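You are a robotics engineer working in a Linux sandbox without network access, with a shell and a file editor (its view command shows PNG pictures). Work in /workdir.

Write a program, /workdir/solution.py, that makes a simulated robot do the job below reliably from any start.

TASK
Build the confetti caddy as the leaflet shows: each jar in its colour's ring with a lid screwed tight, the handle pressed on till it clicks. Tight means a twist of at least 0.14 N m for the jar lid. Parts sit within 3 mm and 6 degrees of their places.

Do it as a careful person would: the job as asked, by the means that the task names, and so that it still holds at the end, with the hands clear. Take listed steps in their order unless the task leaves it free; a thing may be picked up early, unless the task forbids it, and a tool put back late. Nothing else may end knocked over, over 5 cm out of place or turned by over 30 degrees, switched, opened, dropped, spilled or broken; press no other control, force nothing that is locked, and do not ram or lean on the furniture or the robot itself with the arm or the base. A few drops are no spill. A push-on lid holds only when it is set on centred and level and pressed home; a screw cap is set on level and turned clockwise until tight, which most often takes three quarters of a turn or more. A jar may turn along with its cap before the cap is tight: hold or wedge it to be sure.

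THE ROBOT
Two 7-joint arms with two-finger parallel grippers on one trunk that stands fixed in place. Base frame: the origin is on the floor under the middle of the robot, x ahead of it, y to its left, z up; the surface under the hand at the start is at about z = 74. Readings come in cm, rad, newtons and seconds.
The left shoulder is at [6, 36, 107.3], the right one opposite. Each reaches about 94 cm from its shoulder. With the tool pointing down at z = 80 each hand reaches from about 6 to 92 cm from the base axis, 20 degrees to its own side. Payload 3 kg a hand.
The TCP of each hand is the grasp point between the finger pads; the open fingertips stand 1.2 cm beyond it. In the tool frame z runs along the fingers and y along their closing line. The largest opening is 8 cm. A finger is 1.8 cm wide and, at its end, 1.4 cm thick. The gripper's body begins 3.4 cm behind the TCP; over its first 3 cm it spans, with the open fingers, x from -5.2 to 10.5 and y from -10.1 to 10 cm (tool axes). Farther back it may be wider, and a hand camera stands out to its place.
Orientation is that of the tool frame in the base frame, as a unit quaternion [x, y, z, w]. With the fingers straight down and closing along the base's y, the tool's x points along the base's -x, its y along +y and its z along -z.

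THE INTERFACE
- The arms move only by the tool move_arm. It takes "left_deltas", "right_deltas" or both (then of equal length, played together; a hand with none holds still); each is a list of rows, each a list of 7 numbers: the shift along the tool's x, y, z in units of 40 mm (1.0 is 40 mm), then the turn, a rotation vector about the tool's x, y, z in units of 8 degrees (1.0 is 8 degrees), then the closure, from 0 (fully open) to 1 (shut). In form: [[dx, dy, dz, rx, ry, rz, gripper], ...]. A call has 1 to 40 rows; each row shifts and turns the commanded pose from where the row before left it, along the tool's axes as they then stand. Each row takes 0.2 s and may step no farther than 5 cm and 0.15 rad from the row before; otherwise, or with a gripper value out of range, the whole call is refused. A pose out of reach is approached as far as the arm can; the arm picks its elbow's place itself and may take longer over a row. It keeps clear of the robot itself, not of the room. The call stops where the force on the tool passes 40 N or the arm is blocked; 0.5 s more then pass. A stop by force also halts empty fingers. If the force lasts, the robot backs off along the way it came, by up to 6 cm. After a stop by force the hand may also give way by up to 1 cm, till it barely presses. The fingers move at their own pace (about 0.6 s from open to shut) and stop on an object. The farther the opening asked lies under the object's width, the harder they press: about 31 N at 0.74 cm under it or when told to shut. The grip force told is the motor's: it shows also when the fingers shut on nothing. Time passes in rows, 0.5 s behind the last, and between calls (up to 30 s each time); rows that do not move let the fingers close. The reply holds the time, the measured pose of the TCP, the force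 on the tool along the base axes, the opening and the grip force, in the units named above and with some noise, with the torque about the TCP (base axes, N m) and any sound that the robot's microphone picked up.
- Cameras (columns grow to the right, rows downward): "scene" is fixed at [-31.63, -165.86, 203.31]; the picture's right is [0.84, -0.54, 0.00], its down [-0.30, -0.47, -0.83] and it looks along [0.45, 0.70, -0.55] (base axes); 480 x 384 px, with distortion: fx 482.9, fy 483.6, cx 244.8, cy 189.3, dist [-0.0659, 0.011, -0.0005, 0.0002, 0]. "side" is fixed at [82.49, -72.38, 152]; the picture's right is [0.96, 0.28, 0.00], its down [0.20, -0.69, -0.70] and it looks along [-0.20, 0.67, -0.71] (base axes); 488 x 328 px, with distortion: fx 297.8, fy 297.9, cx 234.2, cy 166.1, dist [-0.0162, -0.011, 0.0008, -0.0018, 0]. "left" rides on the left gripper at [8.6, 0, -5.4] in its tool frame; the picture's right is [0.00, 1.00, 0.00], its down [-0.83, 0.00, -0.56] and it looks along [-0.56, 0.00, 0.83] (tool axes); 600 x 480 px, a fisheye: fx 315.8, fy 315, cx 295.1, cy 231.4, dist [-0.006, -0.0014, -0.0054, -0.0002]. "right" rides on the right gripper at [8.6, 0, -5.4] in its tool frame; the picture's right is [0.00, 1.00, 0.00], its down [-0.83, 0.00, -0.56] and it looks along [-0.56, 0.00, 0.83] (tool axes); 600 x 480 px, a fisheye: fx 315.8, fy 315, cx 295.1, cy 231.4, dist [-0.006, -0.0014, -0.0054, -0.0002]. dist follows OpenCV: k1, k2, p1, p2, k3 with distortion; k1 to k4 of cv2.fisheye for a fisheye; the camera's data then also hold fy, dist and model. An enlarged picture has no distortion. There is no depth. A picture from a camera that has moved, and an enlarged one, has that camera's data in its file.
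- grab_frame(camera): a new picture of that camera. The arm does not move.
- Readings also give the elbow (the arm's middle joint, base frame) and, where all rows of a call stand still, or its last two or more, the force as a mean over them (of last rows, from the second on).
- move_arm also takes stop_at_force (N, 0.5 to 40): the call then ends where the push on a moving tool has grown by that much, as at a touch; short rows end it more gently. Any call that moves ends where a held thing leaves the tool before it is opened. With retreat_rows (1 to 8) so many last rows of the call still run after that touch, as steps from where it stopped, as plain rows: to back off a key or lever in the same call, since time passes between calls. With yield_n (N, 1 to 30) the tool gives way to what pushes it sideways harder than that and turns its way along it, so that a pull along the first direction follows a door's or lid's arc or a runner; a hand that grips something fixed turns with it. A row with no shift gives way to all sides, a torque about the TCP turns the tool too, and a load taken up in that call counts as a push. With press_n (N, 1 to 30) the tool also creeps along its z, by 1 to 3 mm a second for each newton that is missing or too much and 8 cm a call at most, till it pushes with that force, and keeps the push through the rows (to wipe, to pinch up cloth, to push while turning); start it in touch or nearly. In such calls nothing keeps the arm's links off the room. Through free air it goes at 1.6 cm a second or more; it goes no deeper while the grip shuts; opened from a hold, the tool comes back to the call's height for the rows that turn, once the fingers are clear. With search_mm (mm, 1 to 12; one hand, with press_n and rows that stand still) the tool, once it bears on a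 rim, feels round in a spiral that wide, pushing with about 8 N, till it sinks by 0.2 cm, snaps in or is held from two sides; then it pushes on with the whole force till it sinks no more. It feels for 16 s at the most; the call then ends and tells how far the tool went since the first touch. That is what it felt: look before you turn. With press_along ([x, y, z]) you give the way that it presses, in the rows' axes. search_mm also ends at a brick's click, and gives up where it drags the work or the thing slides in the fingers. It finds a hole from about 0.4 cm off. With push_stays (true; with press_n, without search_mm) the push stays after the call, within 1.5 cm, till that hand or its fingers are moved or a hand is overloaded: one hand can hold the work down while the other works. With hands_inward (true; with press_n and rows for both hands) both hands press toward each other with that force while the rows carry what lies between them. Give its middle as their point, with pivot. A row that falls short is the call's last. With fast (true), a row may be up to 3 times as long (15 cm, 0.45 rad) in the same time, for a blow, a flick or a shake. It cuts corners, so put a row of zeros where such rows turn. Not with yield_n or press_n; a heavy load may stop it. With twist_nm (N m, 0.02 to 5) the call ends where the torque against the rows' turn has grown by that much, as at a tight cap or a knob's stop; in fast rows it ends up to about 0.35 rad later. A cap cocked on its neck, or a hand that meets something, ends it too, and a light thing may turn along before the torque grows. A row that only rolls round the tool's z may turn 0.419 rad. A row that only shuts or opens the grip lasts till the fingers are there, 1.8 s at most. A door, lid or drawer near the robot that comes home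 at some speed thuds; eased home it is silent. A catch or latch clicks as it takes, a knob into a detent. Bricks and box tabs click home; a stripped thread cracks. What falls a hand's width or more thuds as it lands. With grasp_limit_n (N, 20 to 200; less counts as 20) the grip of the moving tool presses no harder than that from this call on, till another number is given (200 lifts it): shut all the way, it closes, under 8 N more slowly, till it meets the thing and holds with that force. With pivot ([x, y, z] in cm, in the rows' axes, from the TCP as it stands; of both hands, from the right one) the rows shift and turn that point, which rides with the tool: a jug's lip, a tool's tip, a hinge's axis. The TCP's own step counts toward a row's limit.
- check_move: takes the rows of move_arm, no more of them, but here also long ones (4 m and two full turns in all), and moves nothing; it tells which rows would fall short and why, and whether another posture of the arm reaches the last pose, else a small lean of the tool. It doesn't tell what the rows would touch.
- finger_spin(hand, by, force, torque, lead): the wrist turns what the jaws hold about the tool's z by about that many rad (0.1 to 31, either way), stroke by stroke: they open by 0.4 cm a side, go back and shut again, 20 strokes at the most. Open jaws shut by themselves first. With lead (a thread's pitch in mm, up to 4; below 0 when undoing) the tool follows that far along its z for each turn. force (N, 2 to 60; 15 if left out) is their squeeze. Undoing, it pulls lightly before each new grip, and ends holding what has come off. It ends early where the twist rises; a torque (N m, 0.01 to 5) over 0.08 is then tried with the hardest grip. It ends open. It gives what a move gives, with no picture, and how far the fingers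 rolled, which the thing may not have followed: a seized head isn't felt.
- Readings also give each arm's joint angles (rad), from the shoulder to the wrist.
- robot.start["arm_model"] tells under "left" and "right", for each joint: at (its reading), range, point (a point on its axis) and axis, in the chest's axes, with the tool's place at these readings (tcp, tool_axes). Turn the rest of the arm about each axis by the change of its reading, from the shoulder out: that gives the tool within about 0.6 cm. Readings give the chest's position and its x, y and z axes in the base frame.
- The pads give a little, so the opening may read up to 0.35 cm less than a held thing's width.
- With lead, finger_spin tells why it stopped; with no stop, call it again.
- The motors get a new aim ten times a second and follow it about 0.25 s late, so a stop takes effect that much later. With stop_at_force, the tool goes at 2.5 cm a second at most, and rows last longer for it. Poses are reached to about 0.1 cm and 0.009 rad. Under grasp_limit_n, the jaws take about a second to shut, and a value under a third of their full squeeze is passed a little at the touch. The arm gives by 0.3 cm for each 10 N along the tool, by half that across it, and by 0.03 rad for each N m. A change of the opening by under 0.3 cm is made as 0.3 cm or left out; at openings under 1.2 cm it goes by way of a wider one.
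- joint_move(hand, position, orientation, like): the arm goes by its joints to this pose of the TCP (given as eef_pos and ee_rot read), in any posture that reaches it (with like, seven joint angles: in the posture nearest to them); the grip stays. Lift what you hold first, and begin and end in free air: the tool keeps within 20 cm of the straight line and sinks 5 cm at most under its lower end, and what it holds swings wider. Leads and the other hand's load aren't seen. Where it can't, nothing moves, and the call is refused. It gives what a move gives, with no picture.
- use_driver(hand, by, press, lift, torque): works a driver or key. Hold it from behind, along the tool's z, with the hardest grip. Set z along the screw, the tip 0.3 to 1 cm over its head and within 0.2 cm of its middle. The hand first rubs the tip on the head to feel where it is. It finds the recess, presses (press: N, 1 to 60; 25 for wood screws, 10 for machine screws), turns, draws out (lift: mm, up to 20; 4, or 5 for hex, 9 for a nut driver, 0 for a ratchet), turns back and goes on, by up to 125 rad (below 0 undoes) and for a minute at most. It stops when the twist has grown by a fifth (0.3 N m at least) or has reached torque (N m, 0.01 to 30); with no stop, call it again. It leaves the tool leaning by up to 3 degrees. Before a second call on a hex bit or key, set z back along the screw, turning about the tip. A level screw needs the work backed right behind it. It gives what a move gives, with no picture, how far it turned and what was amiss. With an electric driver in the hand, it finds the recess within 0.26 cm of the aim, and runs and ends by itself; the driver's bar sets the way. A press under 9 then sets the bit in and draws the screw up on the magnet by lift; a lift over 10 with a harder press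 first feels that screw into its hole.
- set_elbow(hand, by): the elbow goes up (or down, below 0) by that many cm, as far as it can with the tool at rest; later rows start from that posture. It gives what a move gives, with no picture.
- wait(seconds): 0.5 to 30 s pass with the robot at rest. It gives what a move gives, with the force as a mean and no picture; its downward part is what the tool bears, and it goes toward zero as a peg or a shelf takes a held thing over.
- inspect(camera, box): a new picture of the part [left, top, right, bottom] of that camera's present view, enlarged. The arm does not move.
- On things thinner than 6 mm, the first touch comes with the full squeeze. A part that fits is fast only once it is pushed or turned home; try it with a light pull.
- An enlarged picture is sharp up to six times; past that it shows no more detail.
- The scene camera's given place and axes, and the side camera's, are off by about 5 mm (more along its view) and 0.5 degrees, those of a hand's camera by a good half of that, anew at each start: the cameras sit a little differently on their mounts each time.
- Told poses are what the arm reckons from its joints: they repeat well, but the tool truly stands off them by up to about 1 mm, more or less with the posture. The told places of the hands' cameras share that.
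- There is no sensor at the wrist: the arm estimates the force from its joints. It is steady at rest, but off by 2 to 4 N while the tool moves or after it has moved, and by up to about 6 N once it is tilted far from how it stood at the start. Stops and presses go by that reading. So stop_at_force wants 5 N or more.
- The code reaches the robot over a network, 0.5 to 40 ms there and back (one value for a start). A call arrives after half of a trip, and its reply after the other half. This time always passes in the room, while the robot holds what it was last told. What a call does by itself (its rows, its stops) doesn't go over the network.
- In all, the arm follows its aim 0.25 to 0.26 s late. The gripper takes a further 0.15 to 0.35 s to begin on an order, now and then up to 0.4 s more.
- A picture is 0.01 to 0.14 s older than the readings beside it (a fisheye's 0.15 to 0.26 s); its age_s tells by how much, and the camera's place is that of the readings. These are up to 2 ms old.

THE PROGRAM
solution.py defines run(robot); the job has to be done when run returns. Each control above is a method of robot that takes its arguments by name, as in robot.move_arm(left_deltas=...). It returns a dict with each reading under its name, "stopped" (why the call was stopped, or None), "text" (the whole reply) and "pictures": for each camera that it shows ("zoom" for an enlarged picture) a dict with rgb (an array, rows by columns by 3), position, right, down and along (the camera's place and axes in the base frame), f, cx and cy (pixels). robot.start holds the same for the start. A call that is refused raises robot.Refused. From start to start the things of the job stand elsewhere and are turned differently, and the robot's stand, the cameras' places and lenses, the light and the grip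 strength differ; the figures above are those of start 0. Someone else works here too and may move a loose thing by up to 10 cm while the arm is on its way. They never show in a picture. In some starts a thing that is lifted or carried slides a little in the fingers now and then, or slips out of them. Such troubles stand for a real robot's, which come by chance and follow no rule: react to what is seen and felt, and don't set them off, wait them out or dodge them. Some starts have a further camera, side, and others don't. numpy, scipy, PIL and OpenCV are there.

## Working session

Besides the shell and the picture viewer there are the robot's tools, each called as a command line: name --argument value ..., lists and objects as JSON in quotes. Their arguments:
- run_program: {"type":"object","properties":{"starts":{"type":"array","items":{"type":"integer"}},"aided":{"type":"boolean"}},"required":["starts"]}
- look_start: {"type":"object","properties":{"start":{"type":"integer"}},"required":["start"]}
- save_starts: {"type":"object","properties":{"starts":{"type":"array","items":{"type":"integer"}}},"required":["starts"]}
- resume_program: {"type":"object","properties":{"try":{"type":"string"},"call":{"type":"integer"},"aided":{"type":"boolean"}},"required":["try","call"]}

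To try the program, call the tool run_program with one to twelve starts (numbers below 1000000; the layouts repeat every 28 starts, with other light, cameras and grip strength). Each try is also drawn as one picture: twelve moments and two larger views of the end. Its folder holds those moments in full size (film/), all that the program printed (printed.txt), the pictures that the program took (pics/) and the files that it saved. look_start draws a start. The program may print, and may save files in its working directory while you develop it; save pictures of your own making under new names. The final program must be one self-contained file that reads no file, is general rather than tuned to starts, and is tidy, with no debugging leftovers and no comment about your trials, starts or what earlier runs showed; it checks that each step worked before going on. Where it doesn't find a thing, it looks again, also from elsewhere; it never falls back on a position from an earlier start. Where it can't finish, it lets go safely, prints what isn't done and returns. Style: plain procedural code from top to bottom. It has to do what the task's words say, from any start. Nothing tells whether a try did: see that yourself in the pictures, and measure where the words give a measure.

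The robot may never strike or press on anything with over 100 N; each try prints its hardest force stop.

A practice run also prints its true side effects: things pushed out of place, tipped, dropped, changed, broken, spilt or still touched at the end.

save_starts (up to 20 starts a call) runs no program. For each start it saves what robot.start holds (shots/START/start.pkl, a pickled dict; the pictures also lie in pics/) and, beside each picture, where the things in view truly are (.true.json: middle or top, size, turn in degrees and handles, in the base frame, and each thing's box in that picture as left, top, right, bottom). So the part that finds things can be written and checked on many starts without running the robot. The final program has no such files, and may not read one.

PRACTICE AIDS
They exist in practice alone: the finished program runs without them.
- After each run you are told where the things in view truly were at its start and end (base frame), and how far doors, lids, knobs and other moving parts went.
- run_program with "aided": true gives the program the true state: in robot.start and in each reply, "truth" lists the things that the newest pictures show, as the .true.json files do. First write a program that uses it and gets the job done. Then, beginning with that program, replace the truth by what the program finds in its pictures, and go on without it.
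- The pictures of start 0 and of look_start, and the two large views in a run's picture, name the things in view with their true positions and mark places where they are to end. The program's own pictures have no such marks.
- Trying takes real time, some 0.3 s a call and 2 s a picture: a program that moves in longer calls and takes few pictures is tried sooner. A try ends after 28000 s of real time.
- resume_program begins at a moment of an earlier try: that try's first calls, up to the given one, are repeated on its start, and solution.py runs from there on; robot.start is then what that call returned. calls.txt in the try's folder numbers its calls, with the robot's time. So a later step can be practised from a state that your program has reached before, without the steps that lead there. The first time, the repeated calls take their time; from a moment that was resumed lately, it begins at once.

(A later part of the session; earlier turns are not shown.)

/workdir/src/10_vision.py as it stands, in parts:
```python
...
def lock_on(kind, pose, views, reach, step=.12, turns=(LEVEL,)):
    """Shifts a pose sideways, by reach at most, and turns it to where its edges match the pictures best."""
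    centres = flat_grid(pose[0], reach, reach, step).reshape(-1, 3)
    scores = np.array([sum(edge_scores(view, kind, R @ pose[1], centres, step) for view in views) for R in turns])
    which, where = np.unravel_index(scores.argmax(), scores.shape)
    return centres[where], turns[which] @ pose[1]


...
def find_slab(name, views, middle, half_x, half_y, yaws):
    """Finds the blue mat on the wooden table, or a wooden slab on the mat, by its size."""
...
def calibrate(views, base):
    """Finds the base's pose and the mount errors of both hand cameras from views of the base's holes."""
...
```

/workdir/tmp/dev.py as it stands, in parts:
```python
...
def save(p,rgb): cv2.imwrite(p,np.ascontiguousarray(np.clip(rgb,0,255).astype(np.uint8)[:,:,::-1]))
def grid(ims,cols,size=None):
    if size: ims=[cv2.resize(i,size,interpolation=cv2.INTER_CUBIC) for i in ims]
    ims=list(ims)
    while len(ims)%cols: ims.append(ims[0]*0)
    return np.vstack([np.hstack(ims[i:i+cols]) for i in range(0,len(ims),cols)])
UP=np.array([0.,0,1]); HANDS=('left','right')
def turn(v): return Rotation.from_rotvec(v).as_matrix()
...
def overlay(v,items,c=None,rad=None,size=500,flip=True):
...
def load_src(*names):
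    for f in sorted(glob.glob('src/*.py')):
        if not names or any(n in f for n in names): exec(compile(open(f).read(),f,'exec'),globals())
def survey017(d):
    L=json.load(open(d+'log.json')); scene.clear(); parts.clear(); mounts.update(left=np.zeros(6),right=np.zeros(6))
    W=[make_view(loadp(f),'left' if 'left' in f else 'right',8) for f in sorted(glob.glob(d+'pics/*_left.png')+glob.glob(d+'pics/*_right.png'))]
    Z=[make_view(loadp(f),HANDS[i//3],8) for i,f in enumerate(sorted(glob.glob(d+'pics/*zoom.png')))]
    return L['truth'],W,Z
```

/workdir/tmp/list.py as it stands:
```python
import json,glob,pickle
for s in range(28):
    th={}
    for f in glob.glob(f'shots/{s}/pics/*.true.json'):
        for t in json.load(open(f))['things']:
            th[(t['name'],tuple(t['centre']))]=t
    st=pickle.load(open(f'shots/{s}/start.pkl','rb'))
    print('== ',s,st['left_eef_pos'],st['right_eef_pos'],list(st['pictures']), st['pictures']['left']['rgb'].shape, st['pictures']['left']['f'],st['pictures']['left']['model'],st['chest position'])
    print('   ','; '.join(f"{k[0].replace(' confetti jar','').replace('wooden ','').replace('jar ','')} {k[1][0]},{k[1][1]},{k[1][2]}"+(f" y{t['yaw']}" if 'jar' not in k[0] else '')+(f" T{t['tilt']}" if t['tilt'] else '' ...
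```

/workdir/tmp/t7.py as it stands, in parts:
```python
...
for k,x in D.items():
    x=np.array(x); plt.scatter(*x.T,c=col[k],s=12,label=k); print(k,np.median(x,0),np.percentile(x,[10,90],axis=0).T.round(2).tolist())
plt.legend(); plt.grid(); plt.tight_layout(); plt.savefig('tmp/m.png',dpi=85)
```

```bash
cd /workdir && cat exp/core.py && cat exp/s1.py && ls exp runs | head -100 && nproc && free -g
```

```text
import numpy as np, cv2, time, json
from scipy.spatial.transform import Rotation
np.set_printoptions(precision=2,suppress=True,linewidth=200)
UP=np.array([0.,0,1]); DOWN=np.diag([-1.,1,-1]); HANDS=('left','right'); SIDE={'left':1,'right':-1}
S={'grip':{'left':0.,'right':0.}}
def turn(v): return Rotation.from_rotvec(v).as_matrix()
def unit(v): return v/(np.linalg.norm(v,axis=-1,keepdims=True)+1e-12)
def note(r):
    if 'left_eef_pos' in r: S['r']=r
    return r
def pose(h):
    r=S['r']; return np.array(r[h+'_eef_pos'],float),Rotation.from_quat(r[h+'_ee_rot']).as_matrix()
def tool(yaw,tilt=0,toward=None):
    yaw=np.radians(yaw); a=yaw if toward is None else np.radians(toward)
    return turn(np.radians(tilt)*np.array([np.sin(a),-np.cos(a),0]))@turn(UP*yaw)@DOWN
def shoulder(h): return np.array([6,36*SIDE[h],107.3])
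def arm(h,p,R):
    z=R[:,2]; F=p-20.7*z; d=unit(F-shoulder(h)); u=-unit(d-(d@z)*z)
    for _ in range(8):
        d=F+8.8*u-shoulder(h); L=np.linalg.norm(d); d=d/L; n=unit(UP-d[2]*d)
        b=np.arccos(np.clip((L*L+39.28**2-32.66**2)/(2*L*39.28),-1,1))+.211
        a=np.cos(b)*d-np.sin(b)*n; u=unit(u-unit(a-(a@z)*z))
    q7=-SIDE[h]*np.arctan2(np.cross(u,R[:,0])@z,u@R[:,0])
    q7=(q7+.785+np.pi)%(2*np.pi)-np.pi-.785
    return L,np.arccos(a@z),q7,u,a
def split(h,p,R):
    z=R[:,2]; s=unit(np.cross(-UP,z))*np.arccos(np.clip(-z[2],-1,1)); Y=turn(-s)@R
    az=np.arctan2(*(p-shoulder(h))[1::-1])-SIDE[h]*np.pi/4
    return s,(np.arctan2(-Y[1,0],-Y[0,0])-az+np.pi)%(2*np.pi)-np.pi+az
def line(h,a,b,step=4.5):
    (p0,R0),(p1,R1)=a,b; s0,y0=split(h,p0,R0); s1,y1=split(h,p1,R1)
    n=int(np.ceil(max(np.linalg.norm(p1-p0)/step,np.hypot(np.linalg.norm(s1-s0),y1-y0)/.13,.01)))
    return [(p0+(p1-p0)*t,turn(s0+(s1-s0)*t)@turn(UP*(y0+(y1-y0)*t))@DOWN) for t in np.arange(1,n+1)/n]
def rows(h,path,start=None):
    p,R=start or pose(h); out=[]
    for q,Q in path:
        out.append([*map(float,R.T@(q-p)/4),*map(float,np.degrees(Rotation.from_matrix(R.T@Q).as_rotvec())/8),S['grip'][h]]); p,R=q,Q
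    return out
def extra(r): return [l for l in r['text'].split('\n') if not l.startswith(('stopped','left_','right_','chest','time'))]
def brief(r,h,tag=''):
    print(tag,'t',r['time'],r[h+'_eef_pos'],'F',r[h+'_ft_force'],'T',r[h+'_wrist_torque'],'w',r[h+'_gripper_width'],r[h+'_grasp_force'],(r['stopped'] or '')[:150],extra(r))
def go(step=4.5,tag=None,opts={},**goals):
    paths={}
    for h,gs in goals.items():
        gs=gs if isinstance(gs,list) else [gs]; a=pose(h); paths[h]=[]
        for p,R in gs:
            b=(np.array(p,float),a[1] if R is None else R); paths[h]+=line(h,a,b,step); a=b
    n=max(map(len,paths.values()))+(0 if opts else 1)
    rs={h:rows(h,P+[P[-1]]*(n-len(P))) for h,P in paths.items()}
    for i in range(0,n,40):
        r=note(S['robot'].move_arm(**{h+'_deltas':x[i:i+40] for h,x in rs.items()},**opts))
        if r['stopped']: break
    for h in goals:
        if tag or r['stopped'] or np.linalg.norm(pose(h)[0]-paths[h][-1][0])>.3: brief(r,h,f'{tag} {h} -> {paths[h][-1][0]}')
    return r
def grip(h,w,tag=None,**kw):
    S['grip'][h]=float(np.clip(1-w/8,0,1))
    r=note(S['robot'].move_arm(**{h+'_deltas':[[0,0,0,0,0,0,S['grip'][h]]]},**kw))
    if tag: brief(r,h,tag)
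    return r
def zoom(h,P,rad):
    p,R=pose(h); a=np.radians(34.2); d=R.T@(np.array(P)-p)-[8.6,0,-5.4]
    x,y,z=d[1],d@[-np.cos(a),0,-np.sin(a)],d@[-np.sin(a),0,np.cos(a)]; r=np.hypot(x,y)+1e-9; t=np.arctan2(r,z)
    u,v=295+316*t*x/r,231+316*t*y/r; s=min(235,max(50,316*np.arctan(rad/np.linalg.norm(d))))
    u=np.clip(u,s,600-s); v=np.clip(v,s,480-s)
    return S['robot'].inspect(camera=h,box=[int(u-s),int(v-s),int(u+s),int(v+s)])
def begin(robot):
    S['robot']=robot; S['r']=robot.start
    for h in HANDS:
        S['grip'][h]=1. if robot.start[h+'_grasp_force']>5 else float(np.clip(1-robot.start[h+'_gripper_width']/8,0,1))
def run(robot):
    begin(robot); t0=time.time(); log=[]
    pl=[t for t in robot.start['truth'] if t['name']=='well plate'][0]['centre']
    B=np.array([pl[0]-5.5,pl[1]-29.3,0])
    def rec(h,kind):
        p,R=pose(h); m=arm(h,p,R); q=S['r'][h+'_joint angles']
        log.append(dict(hand=h,kind=kind,p=p.tolist(),R=R.tolist(),q=q,elbow=S['r'][h+'_elbow']))
        if kind=='cal': print(h,p,q,np.round(m[:3],2))
    def shot(h): robot.grab_frame(camera=h); rec(h,'wide')
    for dx,dy in [(-19,40),(-19,17),(-3,17),(-3,40)]:
        go(**{h:(B+[dx,dy*SIDE[h],97],tool(0)) for h in HANDS})
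        for h in HANDS: shot(h)
    for h in HANDS:
        o='left' if h=='right' else 'right'; s=SIDE[h]
        for k,(yaw,tilt,back,z) in enumerate([(-90*s,10,2,99),(-20*s,25,16,94),(50*s,0,4,99)]):
            R=tool(yaw,tilt,-25*s); p=B+[0,0,z]-back*np.array([np.cos(np.radians(yaw)),np.sin(np.radians(yaw)),0])
            while arm(h,p,R)[0]>70: p[:2]+=unit(shoulder(h)-p)[:2]
            go(**{h:(p,R)},**({o:([45,40*SIDE[o],102],tool(0))} if k==0 else {}))
            zoom(h,B+[0,0,76.6],14); rec(h,'cal'); shot(h)
    json.dump(dict(log=log,truth=robot.start['truth']),open('log.json','w'))
    print('real',time.time()-t0,'sim',S['r']['time'])
exp:
core.py
e1.py
e2.py
e3.py
e4.py
e5.py
e6.py
e7.py
e8.py
lib.py
s1.py

runs:
003_start0
004_start0
005_start0
006_start0
007_start13
008_start13
009_start13
010_start13
011_start13
012_start13
013_start13
014_start13
015_start13
016_start13
017_start1
017_start10
017_start11
017_start12
017_start2
017_start20
017_start22
017_start24
017_start25
017_start26
017_start27
017_start3
2
               total        used        free      shared  buff/cache   available
Mem:               3           0           3           0           0           3
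Swap:              0           0           0
```

```bash
cd /workdir && sed -i '/matplotlib/d; s/^plt.figure.*; col=/col=/; s/plt.scatter(\*x.T,c=col\[k\],s=12,label=k); //; /^plt.legend/d' tmp/t7.py && echo "pickle.dump(D,open('tmp/tints.pkl','wb'))" >> tmp/t7.py && time python tmp/t7.py
```

```text
start1/ 9 [ -8.9  -28.25] [ -5.42  -29.386] {'left': array([ 0.224, -0.329], dtype=float32), 'right': array([ 0.208, -0.384], dtype=float32)} [0.013 0.028]
start10/ 9 [ -8.9  -28.75] [ -5.552 -29.516] {'left': array([ 0.202, -0.336], dtype=float32), 'right': array([ 0.216, -0.338], dtype=float32)} [0.01  0.018]
start11/ 9 [ -8.65 -28.5 ] [ -5.412 -29.467] {'left': array([ 0.218, -0.377], dtype=float32), 'right': array([ 0.203, -0.376], dtype=float32)} [0.012 0.028]
start12/ 9 [ -8.65 -29.25] [ -5.543 -29.417] {'left': array([ 0.183, -0.299], dtype=float32), 'right': array([ 0.185, -0.322], dtype=float32)} [0.013 0.017]
start2/ 9 [ -9.15 -28.25] [ -5.462 -29.544] {'left': array([ 0.121, -0.265], dtype=float32), 'right': array([ 0.112, -0.287], dtype=float32)} [0.005 0.005]
start20/ 9 [ -8.9  -29.25] [ -5.485 -29.47 ] {'left': array([ 0.249, -0.376], dtype=float32), 'right': array([ 0.216, -0.368], dtype=float32)} [0.019 0.02 ]
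start22/ 9 [ -8.9  -29.25] [ -5.492 -29.529] {'left': array([ 0.139, -0.284], dtype=float32), 'right': array([ 0.189, -0.299], dtype=float32)} [0.015 0.02 ]
start24/ 9 [ -8.9 -28.5] [ -5.541 -29.582] {'left': array([ 0.189, -0.325], dtype=float32), 'right': array([ 0.213, -0.341], dtype=float32)} [0.011 0.021]
start25/ 9 [ -8.4 -29. ] [ -5.433 -29.545] {'left': array([ 0.205, -0.329], dtype=float32), 'right': array([ 0.192, -0.316], dtype=float32)} [0.013 0.022]
start26/ 9 [ -8.9  -29.25] [ -5.521 -29.517] {'left': array([ 0.191, -0.382], dtype=float32), 'right': array([ 0.177, -0.328], dtype=float32)} [0.009 0.019]
start27/ 0 [ -8.9  -29.25] [ -5.929 -28.832] {'left': array([ 0.227, -0.37 ], dtype=float32), 'right': array([ 0.238, -0.38 ], dtype=float32)} [0.02  0.036]
start3/ 9 [ -8.9 -28.5] [ -5.467 -29.54 ] {'left': array([ 0.223, -0.34 ], dtype=float32), 'right': array([ 0.169, -0.259], dtype=float32)} [0.012 0.026]
wooden [ 0.058 -0.116] [[-0.02, 0.11], [-0.24, 0.04]]
scoop [ 0.555 -1.294] [[0.44, 0.68], [-1.5, -0.89]]
picker [0.615 1.288] [[0.48, 0.82], [1.16, 1.65]]
mat [-0.298  0.485] [[-0.38, 0.26], [-0.16, 0.55]]
table [-0.11   0.171] [[-0.12, -0.06], [0.09, 0.2]]
gold [ 0.002 -0.243] [[-0.04, 0.06], [-0.63, -0.09]]
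green [-0.703 -0.052] [[-0.98, -0.55], [-0.25, 0.05]]
jar [-0.192  0.328] [[-0.21, -0.17], [0.3, 0.37]]
pink [0.225 0.519] [[0.19, 0.32], [0.47, 0.58]]
white [-0.145  0.349] [[-0.17, -0.12], [0.3, 0.39]]
silver [-0.184  0.37 ] [[-0.23, -0.14], [0.33, 0.39]]
blue [-0.523  0.944] [[-0.8, -0.33], [0.69, 1.13]]
real	0m30.897s
user	0m30.805s
sys	0m0.527s
```

View /workdir/start0/pics/000_side.png

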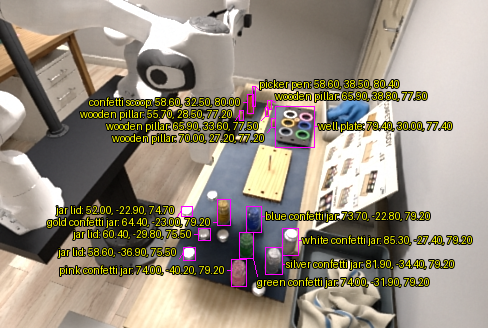

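```bash
cd /workdir && cat > tmp/t8.py <<'EOF'
exec(open('tmp/dev.py').read()); load_src('00','10')
d='runs/017_start27/'
T,W,Z=survey017(d); pl=np.array([t for t in T if t['name']=='well plate'][0]['centre'])
mat,s=find_slab('mat',W[4:6],np.array([65,0]),45,75,np.radians(np.arange(-12,13,2)))
base,s2=find_slab('base',W[4:6],mat[0],17,44,np.radians(np.arange(-12,13,2)))
print(base[0]-pl,s,s2)
ims=[]
for view in W[2:]+Z:
    pose = lock_on('base', base, [view], 2, .2, turn(np.arange(-.1, .11, .02)[:, None] * UP))
    pose, agreement = fit('base', pose, [view], [.5, .5, .5, .01, .01, .02], .35)
    print(view['hand'],pose[0]-pl,agreement)
    ims.append(overlay(view,[('base',pose)],pose[0],15,500))
save('tmp/m.png',grid([ims[i] for i in (2,5,14,15,17,19)],3))
EOF
python tmp/t8.py
```

```text
[ -5.929 -28.832  -0.8  ] 0.36931365836011343 0.5412514860940181
left [ -5.92  -29.098  -1.013] [0.675]
right [ -5.407 -28.753  -0.659] [0.574]
left [ -5.554 -29.349  -1.044] [0.522]
right [ -5.33  -29.251  -0.584] [0.515]
left [ -5.286 -29.329  -0.846] [0.353]
right [ -5.721 -29.244  -0.597] [0.448]
left [ -5.733 -29.228  -1.145] [0.866]
right [ -5.703 -28.904  -0.574] [0.733]
left [ -4.953 -29.19   -0.939] [0.419]
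left [ -5.628 -29.456  -0.992] [0.485]
left [ -6.271 -29.66   -0.778] [0.447]
right [ -6.104 -29.681  -0.575] [0.396]
right [ -5.834 -29.442  -0.716] [0.53]
right [ -5.628 -29.756  -0.808] [0.444]
left [ -5.939 -29.214  -0.77 ] [0.322]
left [ -5.638 -29.432  -0.99 ] [0.515]
left [ -5.592 -29.961  -0.887] [0.364]
right [ -5.345 -29.003  -0.991] [0.29]
right [ -5.808 -29.395  -0.673] [0.565]
right [ -5.684 -29.603  -0.674] [0.32]
```

View /workdir/tmp/m.png

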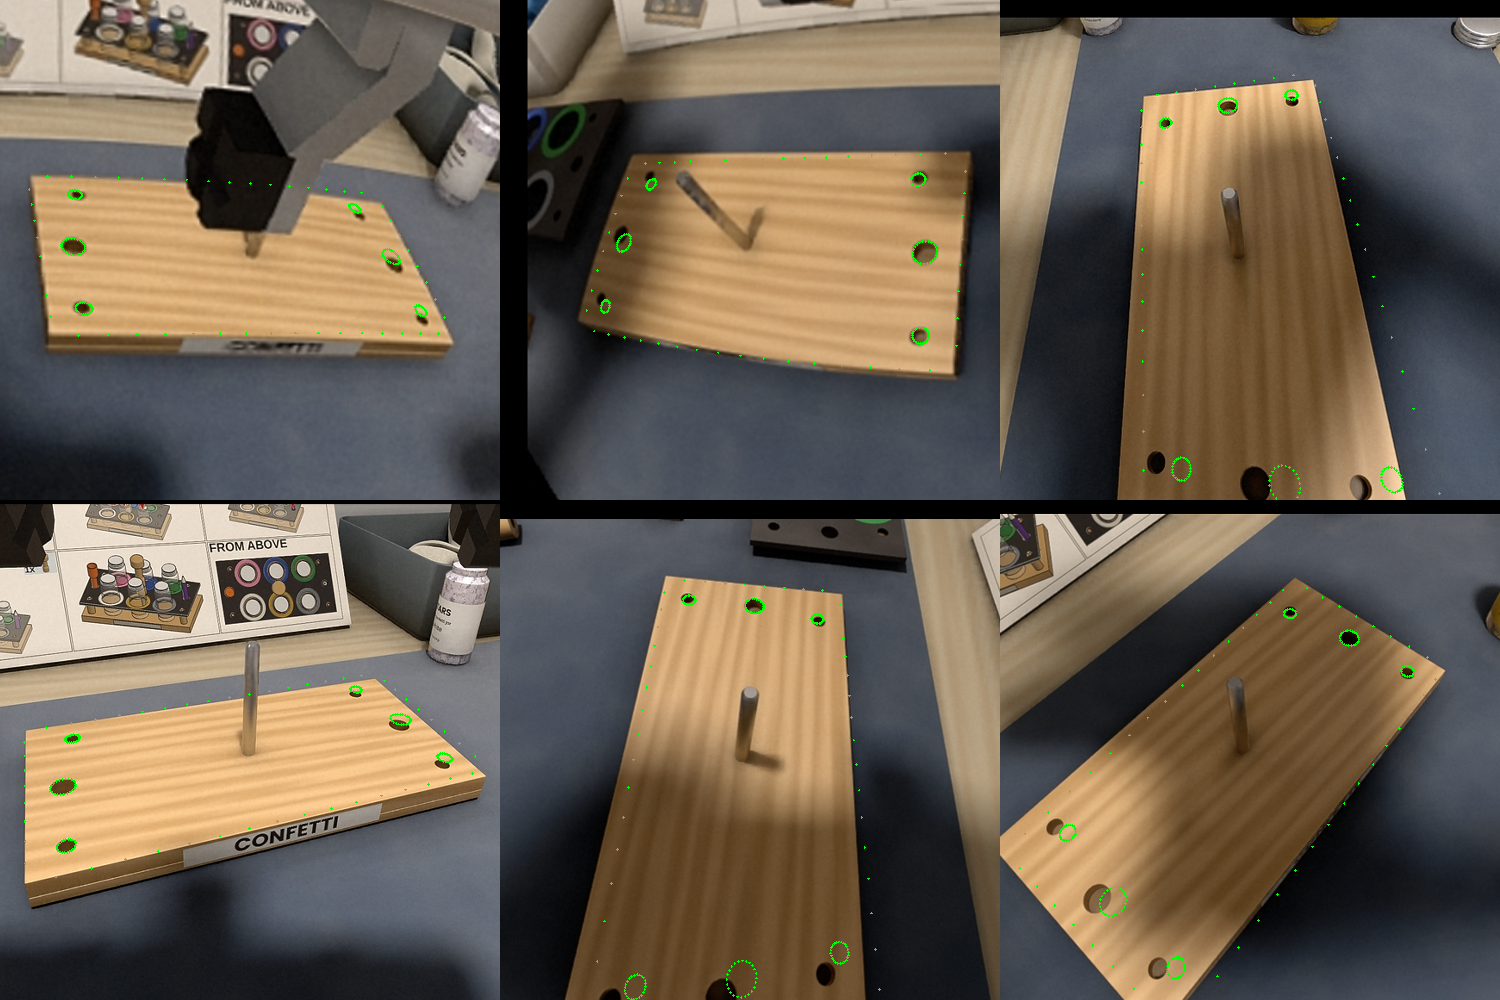

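```bash
cd /workdir && cat > tmp/t8.py <<'EOF'
exec(open('tmp/dev.py').read()); load_src('00','10'); import pickle
C={}
for d in sorted(glob.glob('runs/017_start*/')):
    T,W,Z=survey017(d); pl=np.array([t for t in T if t['name']=='well plate'][0]['centre'])
    t0=time.time()
    mat,s=find_slab('mat',W[4:6],np.array([65,0]),45,75,np.radians(np.arange(-12,13,2)))
    base,s2=find_slab('base',W[4:6],mat[0],17,44,np.radians(np.arange(-12,13,2)))
    y0=np.degrees(np.arctan2(base[1][1,0],base[1][0,0])); ym=np.degrees(np.arctan2(mat[1][1,0],mat[1][0,0]))
    base=lock_on('base',base,W[4:8],2,.25,turn(np.arange(-.3,.31,.02)[:,None]*UP))
    y1=np.degrees(np.arctan2(base[1][1,0],base[1][0,0]))
    base,n=calibrate(W[2:]+Z,base); base,n=calibrate(W[2:]+Z,base); C[d]=(dict(mounts),base)
    mat=lock_on('mat',(mat[0],base[1]),W[2:10],2,.25); mat,ag=fit('mat',mat,W[2:10],[1,1,0,0,0,.01])
    print(d[9:],n,round(ym),round(y0),round(y1,1),(base[0]-pl)[:2],(mat[0]-pl)[:2],round(time.time()-t0,1))
pickle.dump(C,open('tmp/cal017.pkl','wb'))
EOF
python tmp/t8.py
```

```text
start1/ 9 0 0 0.0 [ -5.42  -29.386] [ -9.045 -28.895] 2.8
start10/ 9 0 0 0.0 [ -5.552 -29.516] [ -9.235 -29.055] 2.9
start11/ 9 0 0 0.0 [ -5.412 -29.466] [ -9.098 -29.076] 2.8
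start12/ 9 0 -4 -1.7 [ -5.543 -29.417] [ -9.208 -28.959] 2.9
start2/ 9 0 -2 -0.9 [ -5.462 -29.544] [ -9.124 -29.1  ] 2.8
start20/ 9 0 0 0.0 [ -5.485 -29.47 ] [ -9.15  -28.975] 2.8
start22/ 9 0 2 0.9 [ -5.492 -29.529] [ -9.197 -29.038] 2.8
start24/ 9 0 2 -0.3 [ -5.541 -29.582] [ -9.199 -29.113] 2.8
start25/ 9 0 0 0.0 [ -5.433 -29.545] [ -9.017 -29.047] 2.8
start26/ 9 0 0 0.0 [ -5.521 -29.517] [ -9.102 -29.088] 2.8
start27/ 9 0 8 -0.0 [ -5.518 -29.504] [ -9.083 -29.055] 2.8
start3/ 9 0 0 0.0 [ -5.467 -29.54 ] [ -9.154 -29.068] 2.8
```

```bash
cd /workdir && cat > tmp/t9.py <<'EOF'
exec(open('tmp/dev.py').read()); load_src('00','10')
d='runs/017_start%s/'%sys.argv[1]
T,W,Z=survey017(d)
save('tmp/m.png',grid([W[i]['rgb'][::-1,::-1] for i in (2,4,5,3,8,6,7,9)],4))
EOF
python tmp/t9.py 24; python tmp/list.py | head -60
```

```text
==  0 [51.92, 34.31, 107.89] [63.5, -23.46, 105.64] ['scene', 'right', 'left', 'side'] (480, 600, 3) 315.8 fisheye [0.0, -0.0, 107.3]
    blue 73.7,-22.8,79.2; confetti scoop 58.6,32.5,80.0 y-90.0; gold 64.4,-23.0,79.2; green 74.0,-31.9,79.2; lid 52.0,-22.9,74.7; lid 58.6,-36.9,75.5; lid 60.4,-29.8,75.5; picker pen 58.6,38.5,80.4 y-90.0; pink 74.0,-40.2,79.2; silver 81.9,-34.4,79.2; well plate 79.4,30.0,77.4 y-90.0; white 85.3,-27.4,79.2; pillar 55.7,28.5,77.2 y-165.0; pillar 65.9,33.6,77.5 y-90.0; pillar 65.9,38.8,77.5 y-90.0; pillar 70.0,27.2,77.2 y-11.0
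==  1 [56.57, 30.67, 106.35] [57.37, -24.68, 102.66] ['scene', 'right', 'left', 'side'] (480, 600, 3) 315.8 fisheye [0.01, 0.01, 107.31]
    blue 87.7,-21.8,77.2 T69; confetti scoop 53.6,27.5,80.0 y-90.0; gold 52.9,-24.3,79.2; green 68.1,-36.1,79.2; lid 47.9,-36.7,75.2 T19; lid 53.6,-41.9,75.5; lid 53.6,-33.7,75.5; picker pen 53.6,33.5,80.4 y-90.0; pink 69.8,-30.8,79.2; silver 75.5,-25.9,79.2; well plate 74.4,25.0,77.4 y-90.0; white 77.6,-33.7,79.2; pillar 59.9,8.2,77.2 y-56.0; pillar 60.9,23.4,77.5 y-90.0; pillar 60.9,28.6,77.5 y-90.0; pillar 60.9,33.8,77.5 y-90.0
==  2 [61.02, 28.51, 107.97] [49.09, -15.25, 101.49] ['scene', 'right', 'left', 'side'] (480, 600, 3) 315.8 fisheye [0.0, -0.01, 107.3]
    blue 81.4,-18.2,79.2; confetti scoop 63.6,32.5,80.0 y-90.0; gold 66.8,-14.2,79.2; green 78.5,-25.4,79.2; lid 58.0,-38.3,75.2 T20; lid 63.6,-36.9,75.5; lid 63.6,-28.7,75.5; picker pen 63.6,38.5,80.4 y-90.0; pink 82.1,-39.0,79.2; silver 86.8,-25.8,79.2; well plate 84.4,30.0,77.4 y-90.0; white 56.8,-21.9,78.4; pillar 64.5,16.0,77.2 y31.0; pillar 66.1,26.4,75.6 y-81.0 T90; pillar 70.9,33.6,77.5 y-90.0; pillar 70.9,38.8,77.5 y-90.0
==  3 [50.95, 43.46, 102.41] [52.3, -1.28, 99.46] ['scene', 'right', 'left', 'side'] (480, 600, 3) 315.8 fisheye [-0.0, -0.0, 107.31]
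    blue 81.6,-4.9,77.9 T54; confetti scoop 48.6,42.5,80.0 y-90.0; gold 69.3,-5.7,79.2; green 57.1,-31.3,79.2; lid 44.5,-7.7,75.5; lid 48.6,-18.7,75.5; lid 49.2,-25.0,75.5; picker pen 48.6,48.5,80.4 y-90.0; pink 63.4,-21.2,79.2; silver 72.6,-26.9,79.2; well plate 69.4,40.0,77.4 y-90.0; white 72.6,-18.7,79.2; pillar 46.7,26.8,77.2 y70.0; pillar 52.3,40.0,77.2 y-171.0; pillar 55.9,38.4,77.5 y-90.0; pillar 59.4,38.7,77.2 y-18.0
==  4 [52.24, 21.25, 105.97] [61.72, -17.44, 109.91] ['scene', 'right', 'left', 'side'] (480, 600, 3) 315.8 fisheye [0.0, -0.0, 107.3]
    blue 88.5,-34.5,79.2; confetti scoop 63.6,27.5,80.0 y-90.0; gold 87.6,-27.8,79.2; green 79.4,-33.7,79.2; lid 60.5,-23.4,75.5; lid 64.4,-36.7,75.5; lid 67.9,-44.9,75.5; picker pen 63.6,33.5,80.4 y-90.0; pink 79.9,-39.3,79.2; silver 87.6,-41.9,79.2; well plate 84.4,25.0,77.4 y-90.0; white 56.9,-38.1,78.4; pillar 59.3,12.7,77.2 y155.0; pillar 70.9,23.4,77.5 y-90.0; pillar 70.9,28.6,77.5 y-90.0; pillar 70.9,33.8,77.5 y-90.0
==  5 [60.36, 32.55, 109.7] [62.87, -18.24, 106.46] ['scene', 'right', 'left', 'side'] (480, 600, 3) 315.8 fisheye [-0.01, 0.0, 107.31]
    blue 88.9,-8.5,79.2; confetti scoop 63.6,37.5,80.0 y-90.0; gold 83.6,-15.4,79.2; green 79.4,-25.7,79.2; lid 63.6,-31.9,75.5; lid 63.6,-23.7,75.5; lid 66.0,-8.7,75.5; picker pen 63.6,43.5,80.4 y-90.0; pink 77.1,-35.3,79.2; silver 87.5,-33.2,79.2; well plate 84.4,35.0,77.4 y-90.0; white 88.9,-21.9,79.2; pillar 61.8,-0.6,77.2 y16.0; pillar 67.8,33.4,77.2 y65.0; pillar 70.9,38.6,77.5 y-90.0; pillar 75.3,32.2,77.2 y20.0
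==  6 [50.62, 26.29, 107.56] [58.34, -18.34, 107.72] ['scene', 'right', 'left', 'side'] (480, 600, 3) 315.8 fisheye [0.01, -0.0, 107.3]
    blue 69.7,-17.2,79.2; confetti scoop 53.6,32.5,80.0 y-90.0; gold 80.8,-14.3,79.2; green 73.9,-27.0,79.2; lid 55.0,-18.9,75.5; lid 58.2,-34.8,75.5; lid 73.0,-38.4,75.5; picker pen 53.6,38.5,80.4 y-90.0; pink 66.4,-35.0,79.2; silver 63.6,-16.6,79.2; well plate 74.4,30.0,77.4 y-90.0; white 79.7,-25.8,79.2; pillar 50.0,23.9,77.2 y128.0; pillar 57.4,29.4,77.2 y172.0; pillar 60.9,33.6,77.5 y-90.0; pillar 63.3,28.3,77.2 y-157.0
==  7 [51.98, 33.32, 102.74] [40.73, -4.95, 105.61] ['scene', 'right', 'left', 'side'] (480, 600, 3) 315.8 fisheye [0.0, -0.01, 107.29]
    blue 81.3,-10.7,79.2; confetti scoop 53.6,37.5,80.0 y-90.0; gold 73.5,-13.1,79.2; green 66.4,-25.0,79.2; lid 47.2,-13.3,74.7; lid 53.6,-31.9,75.5; lid 54.5,-26.7,75.5; picker pen 53.6,43.5,80.4 y-90.0; pink 70.4,-34.9,79.2; silver 77.1,-32.8,79.2; well plate 74.4,35.0,77.4 y-90.0; white 61.3,-11.9,79.2; pillar 60.9,33.4,77.5 y-90.0; pillar 60.9,38.6,77.5 y-90.0; pillar 60.9,43.8,77.5 y-90.0; pillar 81.0,19.1,77.2 y134.0
==  8 [57.27, 29.44, 103.65] [64.94, -19.24, 101.83] ['scene', 'right', 'left', 'side'] (480, 600, 3) 315.8 fisheye [-0.01, 0.0, 107.29]
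    blue 82.6,-28.1,79.2; confetti scoop 58.6,27.5,80.0 y-90.0; gold 56.6,-27.8,79.2; green 72.4,-34.5,79.2; lid 59.3,-37.5,75.5; lid 65.7,-36.6,75.5; lid 79.9,-22.3,75.5; picker pen 58.6,33.5,80.4 y-90.0; pink 78.3,-44.0,79.2; silver 55.0,-45.2,79.2; well plate 79.4,25.0,77.4 y-90.0; white 57.9,-19.6,79.2; pillar 65.9,28.6,77.5 y-90.0; pillar 65.9,33.8,77.5 y-90.0; pillar 68.5,23.8,77.2 y-108.0; pillar 69.2,10.2,77.2 y86.0
==  9 [49.22, 32.56, 100.1] [49.65, -17.41, 107.69] ['scene', 'right', 'left', 'side'] (480, 600, 3) 315.8 fisheye [0.01, -0.0, 107.3]
    blue 62.3,-13.7,79.2; confetti scoop 58.6,32.5,80.0 y-90.0; gold 77.0,-15.8,79.2; green 76.5,-26.1,79.2; lid 53.0,-30.3,75.2 T20; lid 58.8,-38.9,75.5; lid 59.3,-24.7,75.5; picker pen 58.6,38.5,80.4 y-90.0; pink 74.3,-33.2,79.2; silver 85.0,-39.3,79.2; well plate 79.4,30.0,77.4 y-90.0; white 82.6,-28.7,79.2; pillar 62.4,23.0,77.2 y163.0; pillar 65.9,28.4,77.5 y-90.0; pillar 65.9,38.8,77.5 y-90.0; pillar 70.4,27.3,77.2 y136.0
==  10 [51.43, 30.23, 100.58] [50.43, -13.83, 106.18] ['scene', 'right', 'left', 'side'] (480, 600, 3) 315.8 fisheye [-0.01, -0.01, 107.3]
    blue 76.2,-21.4,76.5 T81; confetti scoop 43.6,32.5,80.0 y-90.0; gold 46.8,-17.8,79.2; green 66.1,-31.3,79.2; lid 38.2,-22.0,75.3 T21; lid 43.6,-36.9,75.5; lid 53.7,-38.9,75.5; picker pen 43.6,38.5,80.4 y-90.0; pink 55.1,-30.7,79.2; silver 67.6,-36.9,79.2; well plate 64.4,30.0,77.4 y-90.0; white 66.1,-23.2,79.2; pillar 41.1,45.7,76.4 y-79.0; pillar 48.2,27.0,77.2 y-132.0; pillar 50.9,38.8,77.5 y-90.0; pillar 54.7,27.5,77.2 y-113.0
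==  11 [56.6, 21.28, 103.67] [55.76, -27.64, 101.66] ['scene', 'right', 'left', 'side'] (480, 600, 3) 315.8 fisheye [-0.01, 0.01, 107.31]
    blue 70.6,-20.9,79.2; confetti scoop 48.6,27.5,80.0 y-90.0; gold 62.7,-25.2,79.2; green 66.5,-34.8,79.2; lid 48.6,-33.7,75.5; lid 50.7,-41.2,75.5; lid 50.9,-25.5,75.5; picker pen 48.6,33.5,80.4 y-90.0; pink 63.0,-46.4,79.2; silver 41.8,-36.3,78.4; well plate 69.4,25.0,77.4 y-90.0; white 74.3,-34.3,79.2; pillar 48.1,-6.6,77.2 y81.0; pillar 52.1,25.8,76.2 y-97.0 T62; pillar 55.9,33.8,77.5 y-90.0; pillar 59.1,25.4,77.2 y-119.0
==  12 [48.52, 21.21, 99.0] [60.89, -20.21, 102.07] ['scene', 'right', 'left', 'side'] (480, 600, 3) 315.8 fisheye [0.01, -0.02, 107.31]
    blue 77.3,-21.4,79.2; confetti scoop 53.6,27.5,80.0 y-90.0; gold 54.6,-20.0,79.2; green 69.3,-31.8,79.2; lid 47.8,-36.7,75.2 T18; lid 54.3,-40.0,75.5; lid 62.0,-34.8,75.5; picker pen 53.6,33.5,80.4 y-90.0; pink 68.4,-41.9,79.2; silver 77.6,-41.9,79.2; well plate 74.4,25.0,77.4 y-90.0; white 79.3,-33.1,79.2; pillar 58.5,22.3,77.2 y108.0; pillar 60.9,28.6,77.5 y-90.0; pillar 60.9,33.8,77.5 y-90.0; pillar 84.8,-6.4,74.8 y-82.0 T90
==  13 [43.45, 41.12, 107.41] [69.01, -11.16, 109.1] ['scene', 'right', 'left', 'side'] (480, 600, 3) 315.8 fisheye [0.0, -0.0, 107.3]
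    blue 75.8,-5.1,79.2; confetti scoop 48.6,42.5,80.0 y-90.0; gold 74.3,-12.1,79.2; green 67.1,-18.7,79.2; lid 46.9,-8.3,75.5; lid 48.6,-18.7,75.5; lid 61.3,-19.8,75.5; picker pen 48.6,48.5,80.4 y-90.0; pink 64.4,-26.9,79.2; silver 72.6,-26.9,79.2; well plate 69.4,40.0,77.4 y-90.0; white 53.9,-12.8,79.2; pillar 46.6,18.7,77.2 y-58.0; pillar 55.9,38.4,77.5 y-90.0; pillar 55.9,43.6,77.5 y-90.0; pillar 55.9,48.8,77.5 y-90.0
==  14 [51.52, 24.82, 106.92] [59.21, -15.58, 103.98] ['scene', 'right', 'left', 'side'] (480, 600, 3) 315.8 fisheye [0.01, 0.01, 107.31]
    blue 72.6,-25.5,79.2; confetti scoop 48.6,27.5,80.0 y-90.0; gold 64.5,-22.9,79.2; green 62.1,-35.5,79.2; lid 45.7,-24.4,75.5; lid 48.6,-44.7,75.5; lid 50.8,-31.7,75.5; picker pen 48.6,33.5,80.4 y-90.0; pink 64.4,-41.9,79.2; silver 72.6,-41.9,79.2; well plate 69.4,25.0,77.4 y-90.0; white 72.6,-33.7,79.2; pillar 55.9,28.6,77.5 y-90.0; pillar 55.9,33.8,77.5 y-90.0; pillar 59.6,25.5,77.2 y68.0; pillar 74.2,1.2,77.2 y91.0
==  15 [42.92, 32.39, 107.16] [67.91, -16.27, 99.54] ['scene', 'right', 'left', 'side'] (480, 600, 3) 315.8 fisheye [0.0, -0.01, 107.29]
    blue 57.1,-9.5,79.2; confetti scoop 53.6,37.5,80.0 y-90.0; gold 81.0,-13.0,79.2; green 67.0,-21.2,79.2; lid 48.2,-23.5,75.3 T22; lid 53.6,-31.9,75.5; lid 54.7,-22.8,75.5; picker pen 53.6,43.5,80.4 y-90.0; pink 69.0,-28.1,79.2; silver 77.6,-31.9,79.2; well plate 74.4,35.0,77.4 y-90.0; white 73.1,-13.2,79.2; pillar 57.3,32.4,77.2 y65.0; pillar 60.9,38.6,77.5 y-90.0; pillar 60.9,43.8,77.5 y-90.0; pillar 81.0,19.2,77.2 y-148.0
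==  16 [63.72, 20.79, 109.69] [55.28, -22.54, 100.72] ['scene', 'right', 'left', 'side'] (480, 600, 3) 315.8 fisheye [-0.02, -0.01, 107.3]
    blue 75.7,-24.8,79.2; confetti scoop 48.6,22.5,80.0 y-90.0; gold 68.9,-26.0,79.2; green 61.5,-41.0,79.2; lid 40.4,-24.3,74.7; lid 48.6,-38.7,75.5; lid 50.7,-48.3,75.5; picker pen 48.6,28.5,80.4 y-90.0; pink 65.3,-48.5,79.2; silver 46.5,-32.0,79.2; well plate 69.4,20.0,77.4 y-90.0; white 71.6,-46.6,79.2; pillar 50.3,13.8,77.2 y176.0; pillar 52.8,18.8,77.2 y110.0; pillar 55.9,28.8,77.5 y-90.0; pillar 60.3,17.6,77.2 y75.0
==  17 [53.61, 23.37, 102.38] [57.0, -12.82, 106.13] ['scene', 'right', 'left', 'side'] (480, 600, 3) 315.8 fisheye [0.01, -0.01, 107.29]
    blue 51.6,-26.1,78.4; confetti scoop 58.6,32.5,80.0 y-90.0; gold 79.9,-17.7,79.2; green 74.4,-28.7,79.2; lid 58.6,-36.9,75.5; lid 58.6,-28.7,75.5; lid 65.5,-16.0,75.5; picker pen 58.6,38.5,80.4 y-90.0; pink 75.1,-34.7,79.2; silver 83.9,-39.3,79.2; well plate 79.4,30.0,77.4 y-90.0; white 85.4,-30.6,79.2; pillar 55.6,28.4,77.2 y106.0; pillar 62.3,27.2,77.2 y82.0; pillar 65.9,28.4,77.5 y-90.0; pillar 65.9,38.8,77.5 y-90.0
==  18 [52.82, 31.63, 102.69] [60.39, -17.3, 105.71] ['scene', 'right', 'left', 'side'] (480, 600, 3) 315.8 fisheye [0.01, -0.01, 107.29]
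    blue 53.4,-17.7,79.2; confetti scoop 53.6,32.5,80.0 y-90.0; gold 69.4,-20.5,79.2; green 70.8,-26.2,79.2; lid 47.0,-30.7,74.7; lid 55.1,-36.9,75.5; lid 61.7,-34.3,75.5; picker pen 53.6,38.5,80.4 y-90.0; pink 70.1,-40.8,79.2; silver 78.3,-38.5,79.2; well plate 74.4,30.0,77.4 y-90.0; white 59.8,-17.3,79.2; pillar 47.8,27.8,76.4 y-111.0; pillar 60.9,28.4,77.5 y-90.0; pillar 60.9,33.6,77.5 y-90.0; pillar 65.0,26.8,77.2 y177.0
==  19 [54.09, 33.36, 100.59] [62.01, -22.63, 105.63] ['scene', 'right', 'left', 'side'] (480, 600, 3) 315.8 fisheye [-0.01, -0.0, 107.29]
    blue 84.4,-21.6,79.2; confetti scoop 58.6,32.5,80.0 y-90.0; gold 75.1,-22.1,79.2; green 72.9,-28.8,79.2; lid 53.0,-38.7,75.2 T20; lid 58.6,-28.7,75.5; lid 59.5,-34.8,75.5; picker pen 58.6,38.5,80.4 y-90.0; pink 74.1,-39.5,79.2; silver 83.6,-13.9,79.2; well plate 79.4,30.0,77.4 y-90.0; white 83.8,-34.9,79.2; pillar 57.4,-5.1,77.2 y51.0; pillar 62.3,30.2,77.2 y-134.0; pillar 65.9,33.6,77.5 y-90.0; pillar 65.9,38.8,77.5 y-90.0
==  20 [42.29, 33.96, 106.34] [42.68, -56.47, 108.68] ['scene', 'right', 'left', 'side'] (480, 600, 3) 315.8 fisheye [-0.01, -0.01, 107.3]
    blue 70.9,-7.4,79.2; confetti scoop 63.6,42.5,80.0 y-90.0; gold 90.3,-4.2,79.2; green 80.8,-21.4,79.2; lid 63.6,-18.7,75.5; lid 66.0,-30.6,75.5; lid 78.5,-8.1,75.5; picker pen 63.6,48.5,80.4 y-90.0; pink 81.6,-31.5,79.2; silver 90.4,-24.7,79.2; well plate 84.4,40.0,77.4 y-90.0; white 89.6,-12.9,79.2; pillar 57.8,46.7,76.4 y-62.0; pillar 70.9,43.6,77.5 y-90.0; pillar 70.9,48.8,77.5 y-90.0; pillar 75.8,36.9,77.2 y168.0
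==  21 [50.84, 38.94, 102.07] [48.34, -4.34, 102.27] ['scene', 'right', 'left', 'side'] (480, 600, 3) 315.8 fisheye [-0.01, 0.01, 107.29]
    blue 74.8,-4.5,79.2; confetti scoop 48.6,42.5,80.0 y-90.0; gold 46.6,-13.3,79.2; green 64.1,-15.9,79.2; lid 43.0,-6.9,75.2 T20; lid 48.6,-18.7,75.5; lid 50.5,-30.9,75.5; picker pen 48.6,48.5,80.4 y-90.0; pink 64.0,-31.2,79.2; silver 71.5,-24.5,79.2; well plate 69.4,40.0,77.4 y-90.0; white 70.9,-12.3,79.2; pillar 47.0,35.2,77.2 y-149.0; pillar 52.0,37.7,77.2 y-1.0; pillar 55.9,38.4,77.5 y-90.0; pillar 60.4,39.3,77.2 y19.0
==  22 [54.21, 38.2, 109.31] [64.35, -24.02, 104.73] ['scene', 'right', 'left', 'side'] (480, 600, 3) 315.8 fisheye [-0.02, 0.0, 107.3]
    blue 76.3,-17.3,79.2; confetti scoop 48.6,32.5,80.0 y-90.0; gold 65.4,-17.2,79.2; green 66.8,-25.0,79.2; lid 42.1,-14.3,74.7; lid 48.6,-36.9,75.5; lid 51.8,-30.7,75.5; picker pen 48.6,38.5,80.4 y-90.0; pink 64.4,-36.9,79.2; silver 72.6,-36.9,79.2; well plate 69.4,30.0,77.4 y-90.0; white 74.2,-28.2,79.2; pillar 41.4,42.2,74.8 y77.0 T90; pillar 51.4,28.7,77.2 y117.0; pillar 55.9,28.4,77.5 y-90.0; pillar 55.9,33.6,77.5 y-90.0
==  23 [61.23, 29.3, 108.82] [47.13, -23.48, 102.19] ['scene', 'right', 'left', 'side'] (480, 600, 3) 315.8 fisheye [0.01, -0.02, 107.3]
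    blue 40.3,-27.1,79.2; confetti scoop 43.6,22.5,80.0 y-90.0; gold 59.4,-30.5,79.2; green 57.4,-36.7,79.2; lid 43.6,-46.9,75.5; lid 43.6,-38.7,75.5; lid 50.3,-26.1,75.5; picker pen 43.6,28.5,80.4 y-90.0; pink 63.7,-43.5,79.2; silver 68.5,-50.5,79.2; well plate 64.4,20.0,77.4 y-90.0; white 69.4,-40.8,79.2; pillar 39.1,31.5,77.2 y-88.0; pillar 50.9,18.4,77.5 y-90.0; pillar 50.9,23.6,77.5 y-90.0; pillar 50.9,28.8,77.5 y-90.0
==  24 [42.96, 34.71, 105.99] [61.19, -13.57, 105.05] ['scene', 'right', 'left', 'side'] (480, 600, 3) 315.8 fisheye [0.01, 0.0, 107.29]
    blue 81.2,-15.1,76.3 T83; confetti scoop 48.6,37.5,80.0 y-90.0; gold 68.1,-15.5,79.2; green 65.9,-25.5,79.2; lid 41.8,-25.9,74.7; lid 49.2,-34.6,75.5; lid 50.2,-24.6,75.5; picker pen 48.6,43.5,80.4 y-90.0; pink 67.0,-31.5,79.2; silver 72.6,-31.9,79.2; well plate 69.4,35.0,77.4 y-90.0; white 72.6,-23.7,79.2; pillar 51.1,33.2,75.6 y-95.0 T90; pillar 52.6,27.6,77.2 y-162.0; pillar 55.9,43.8,77.5 y-90.0; pillar 59.1,34.2,77.2 y-150.0
==  25 [54.93, 34.27, 100.39] [63.03, -12.74, 105.03] ['scene', 'right', 'left', 'side'] (480, 600, 3) 315.8 fisheye [0.0, -0.0, 107.29]
    blue 74.6,-19.5,79.2; confetti scoop 48.6,32.5,80.0 y-90.0; gold 58.8,-21.9,79.2; green 64.4,-28.7,79.2; lid 42.8,-40.4,75.2 T18; lid 48.6,-36.9,75.5; lid 48.6,-28.7,75.5; picker pen 48.6,38.5,80.4 y-90.0; pink 65.9,-40.9,79.2; silver 72.4,-38.6,79.2; well plate 69.4,30.0,77.4 y-90.0; white 72.2,-30.4,79.2; pillar 52.9,27.2,77.2 y-89.0; pillar 55.9,38.8,77.5 y-90.0; pillar 59.4,22.2,77.2 y116.0; pillar 60.8,30.6,75.6 y-91.0 T90
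==  26 [51.2, 35.66, 99.73] [64.42, -2.16, 108.73] ['scene', 'right', 'left', 'side'] (480, 600, 3) 315.8 fisheye [0.0, 0.0, 107.31]
    blue 79.7,-4.7,79.2; confetti scoop 53.6,42.5,80.0 y-90.0; gold 52.9,-14.6,79.2; green 68.7,-16.5,79.2; lid 46.9,-10.1,74.7; lid 54.7,-23.3,75.5; lid 61.3,-14.5,75.5; picker pen 53.6,48.5,80.4 y-90.0; pink 68.0,-29.9,79.2; silver 77.6,-26.9,79.2; well plate 74.4,40.0,77.4 y-90.0; white 77.6,-18.7,79.2; pillar 48.0,16.9,76.4 y-31.0; pillar 56.2,38.3,75.6 y89.0 T90; pillar 60.9,48.8,77.5 y-90.0; pillar 65.2,40.6,77.2 y-37.0
==  27 [55.27, 34.62, 105.69] [62.45, -14.01, 109.65] ['scene', 'right', 'left', 'side'] (480, 600, 3) 315.8 fisheye [0.0, 0.0, 107.28]
    blue 52.0,-29.4,78.4; confetti scoop 58.6,37.5,80.0 y-90.0; gold 66.1,-14.9,79.2; green 72.1,-28.8,79.2; lid 54.3,-11.6,75.5; lid 58.6,-31.9,75.5; lid 58.6,-23.7,75.5; picker pen 58.6,43.5,80.4 y-90.0; pink 75.2,-35.2,79.2; silver 59.2,-17.9,79.2; well plate 79.4,35.0,77.4 y-90.0; white 84.8,-17.8,79.2; pillar 52.8,16.3,76.4 y-78.0; pillar 60.8,34.5,75.6 y-90.0 T90; pillar 65.9,43.8,77.5 y-90.0; pillar 70.8,35.0,77.2 y180.0
```

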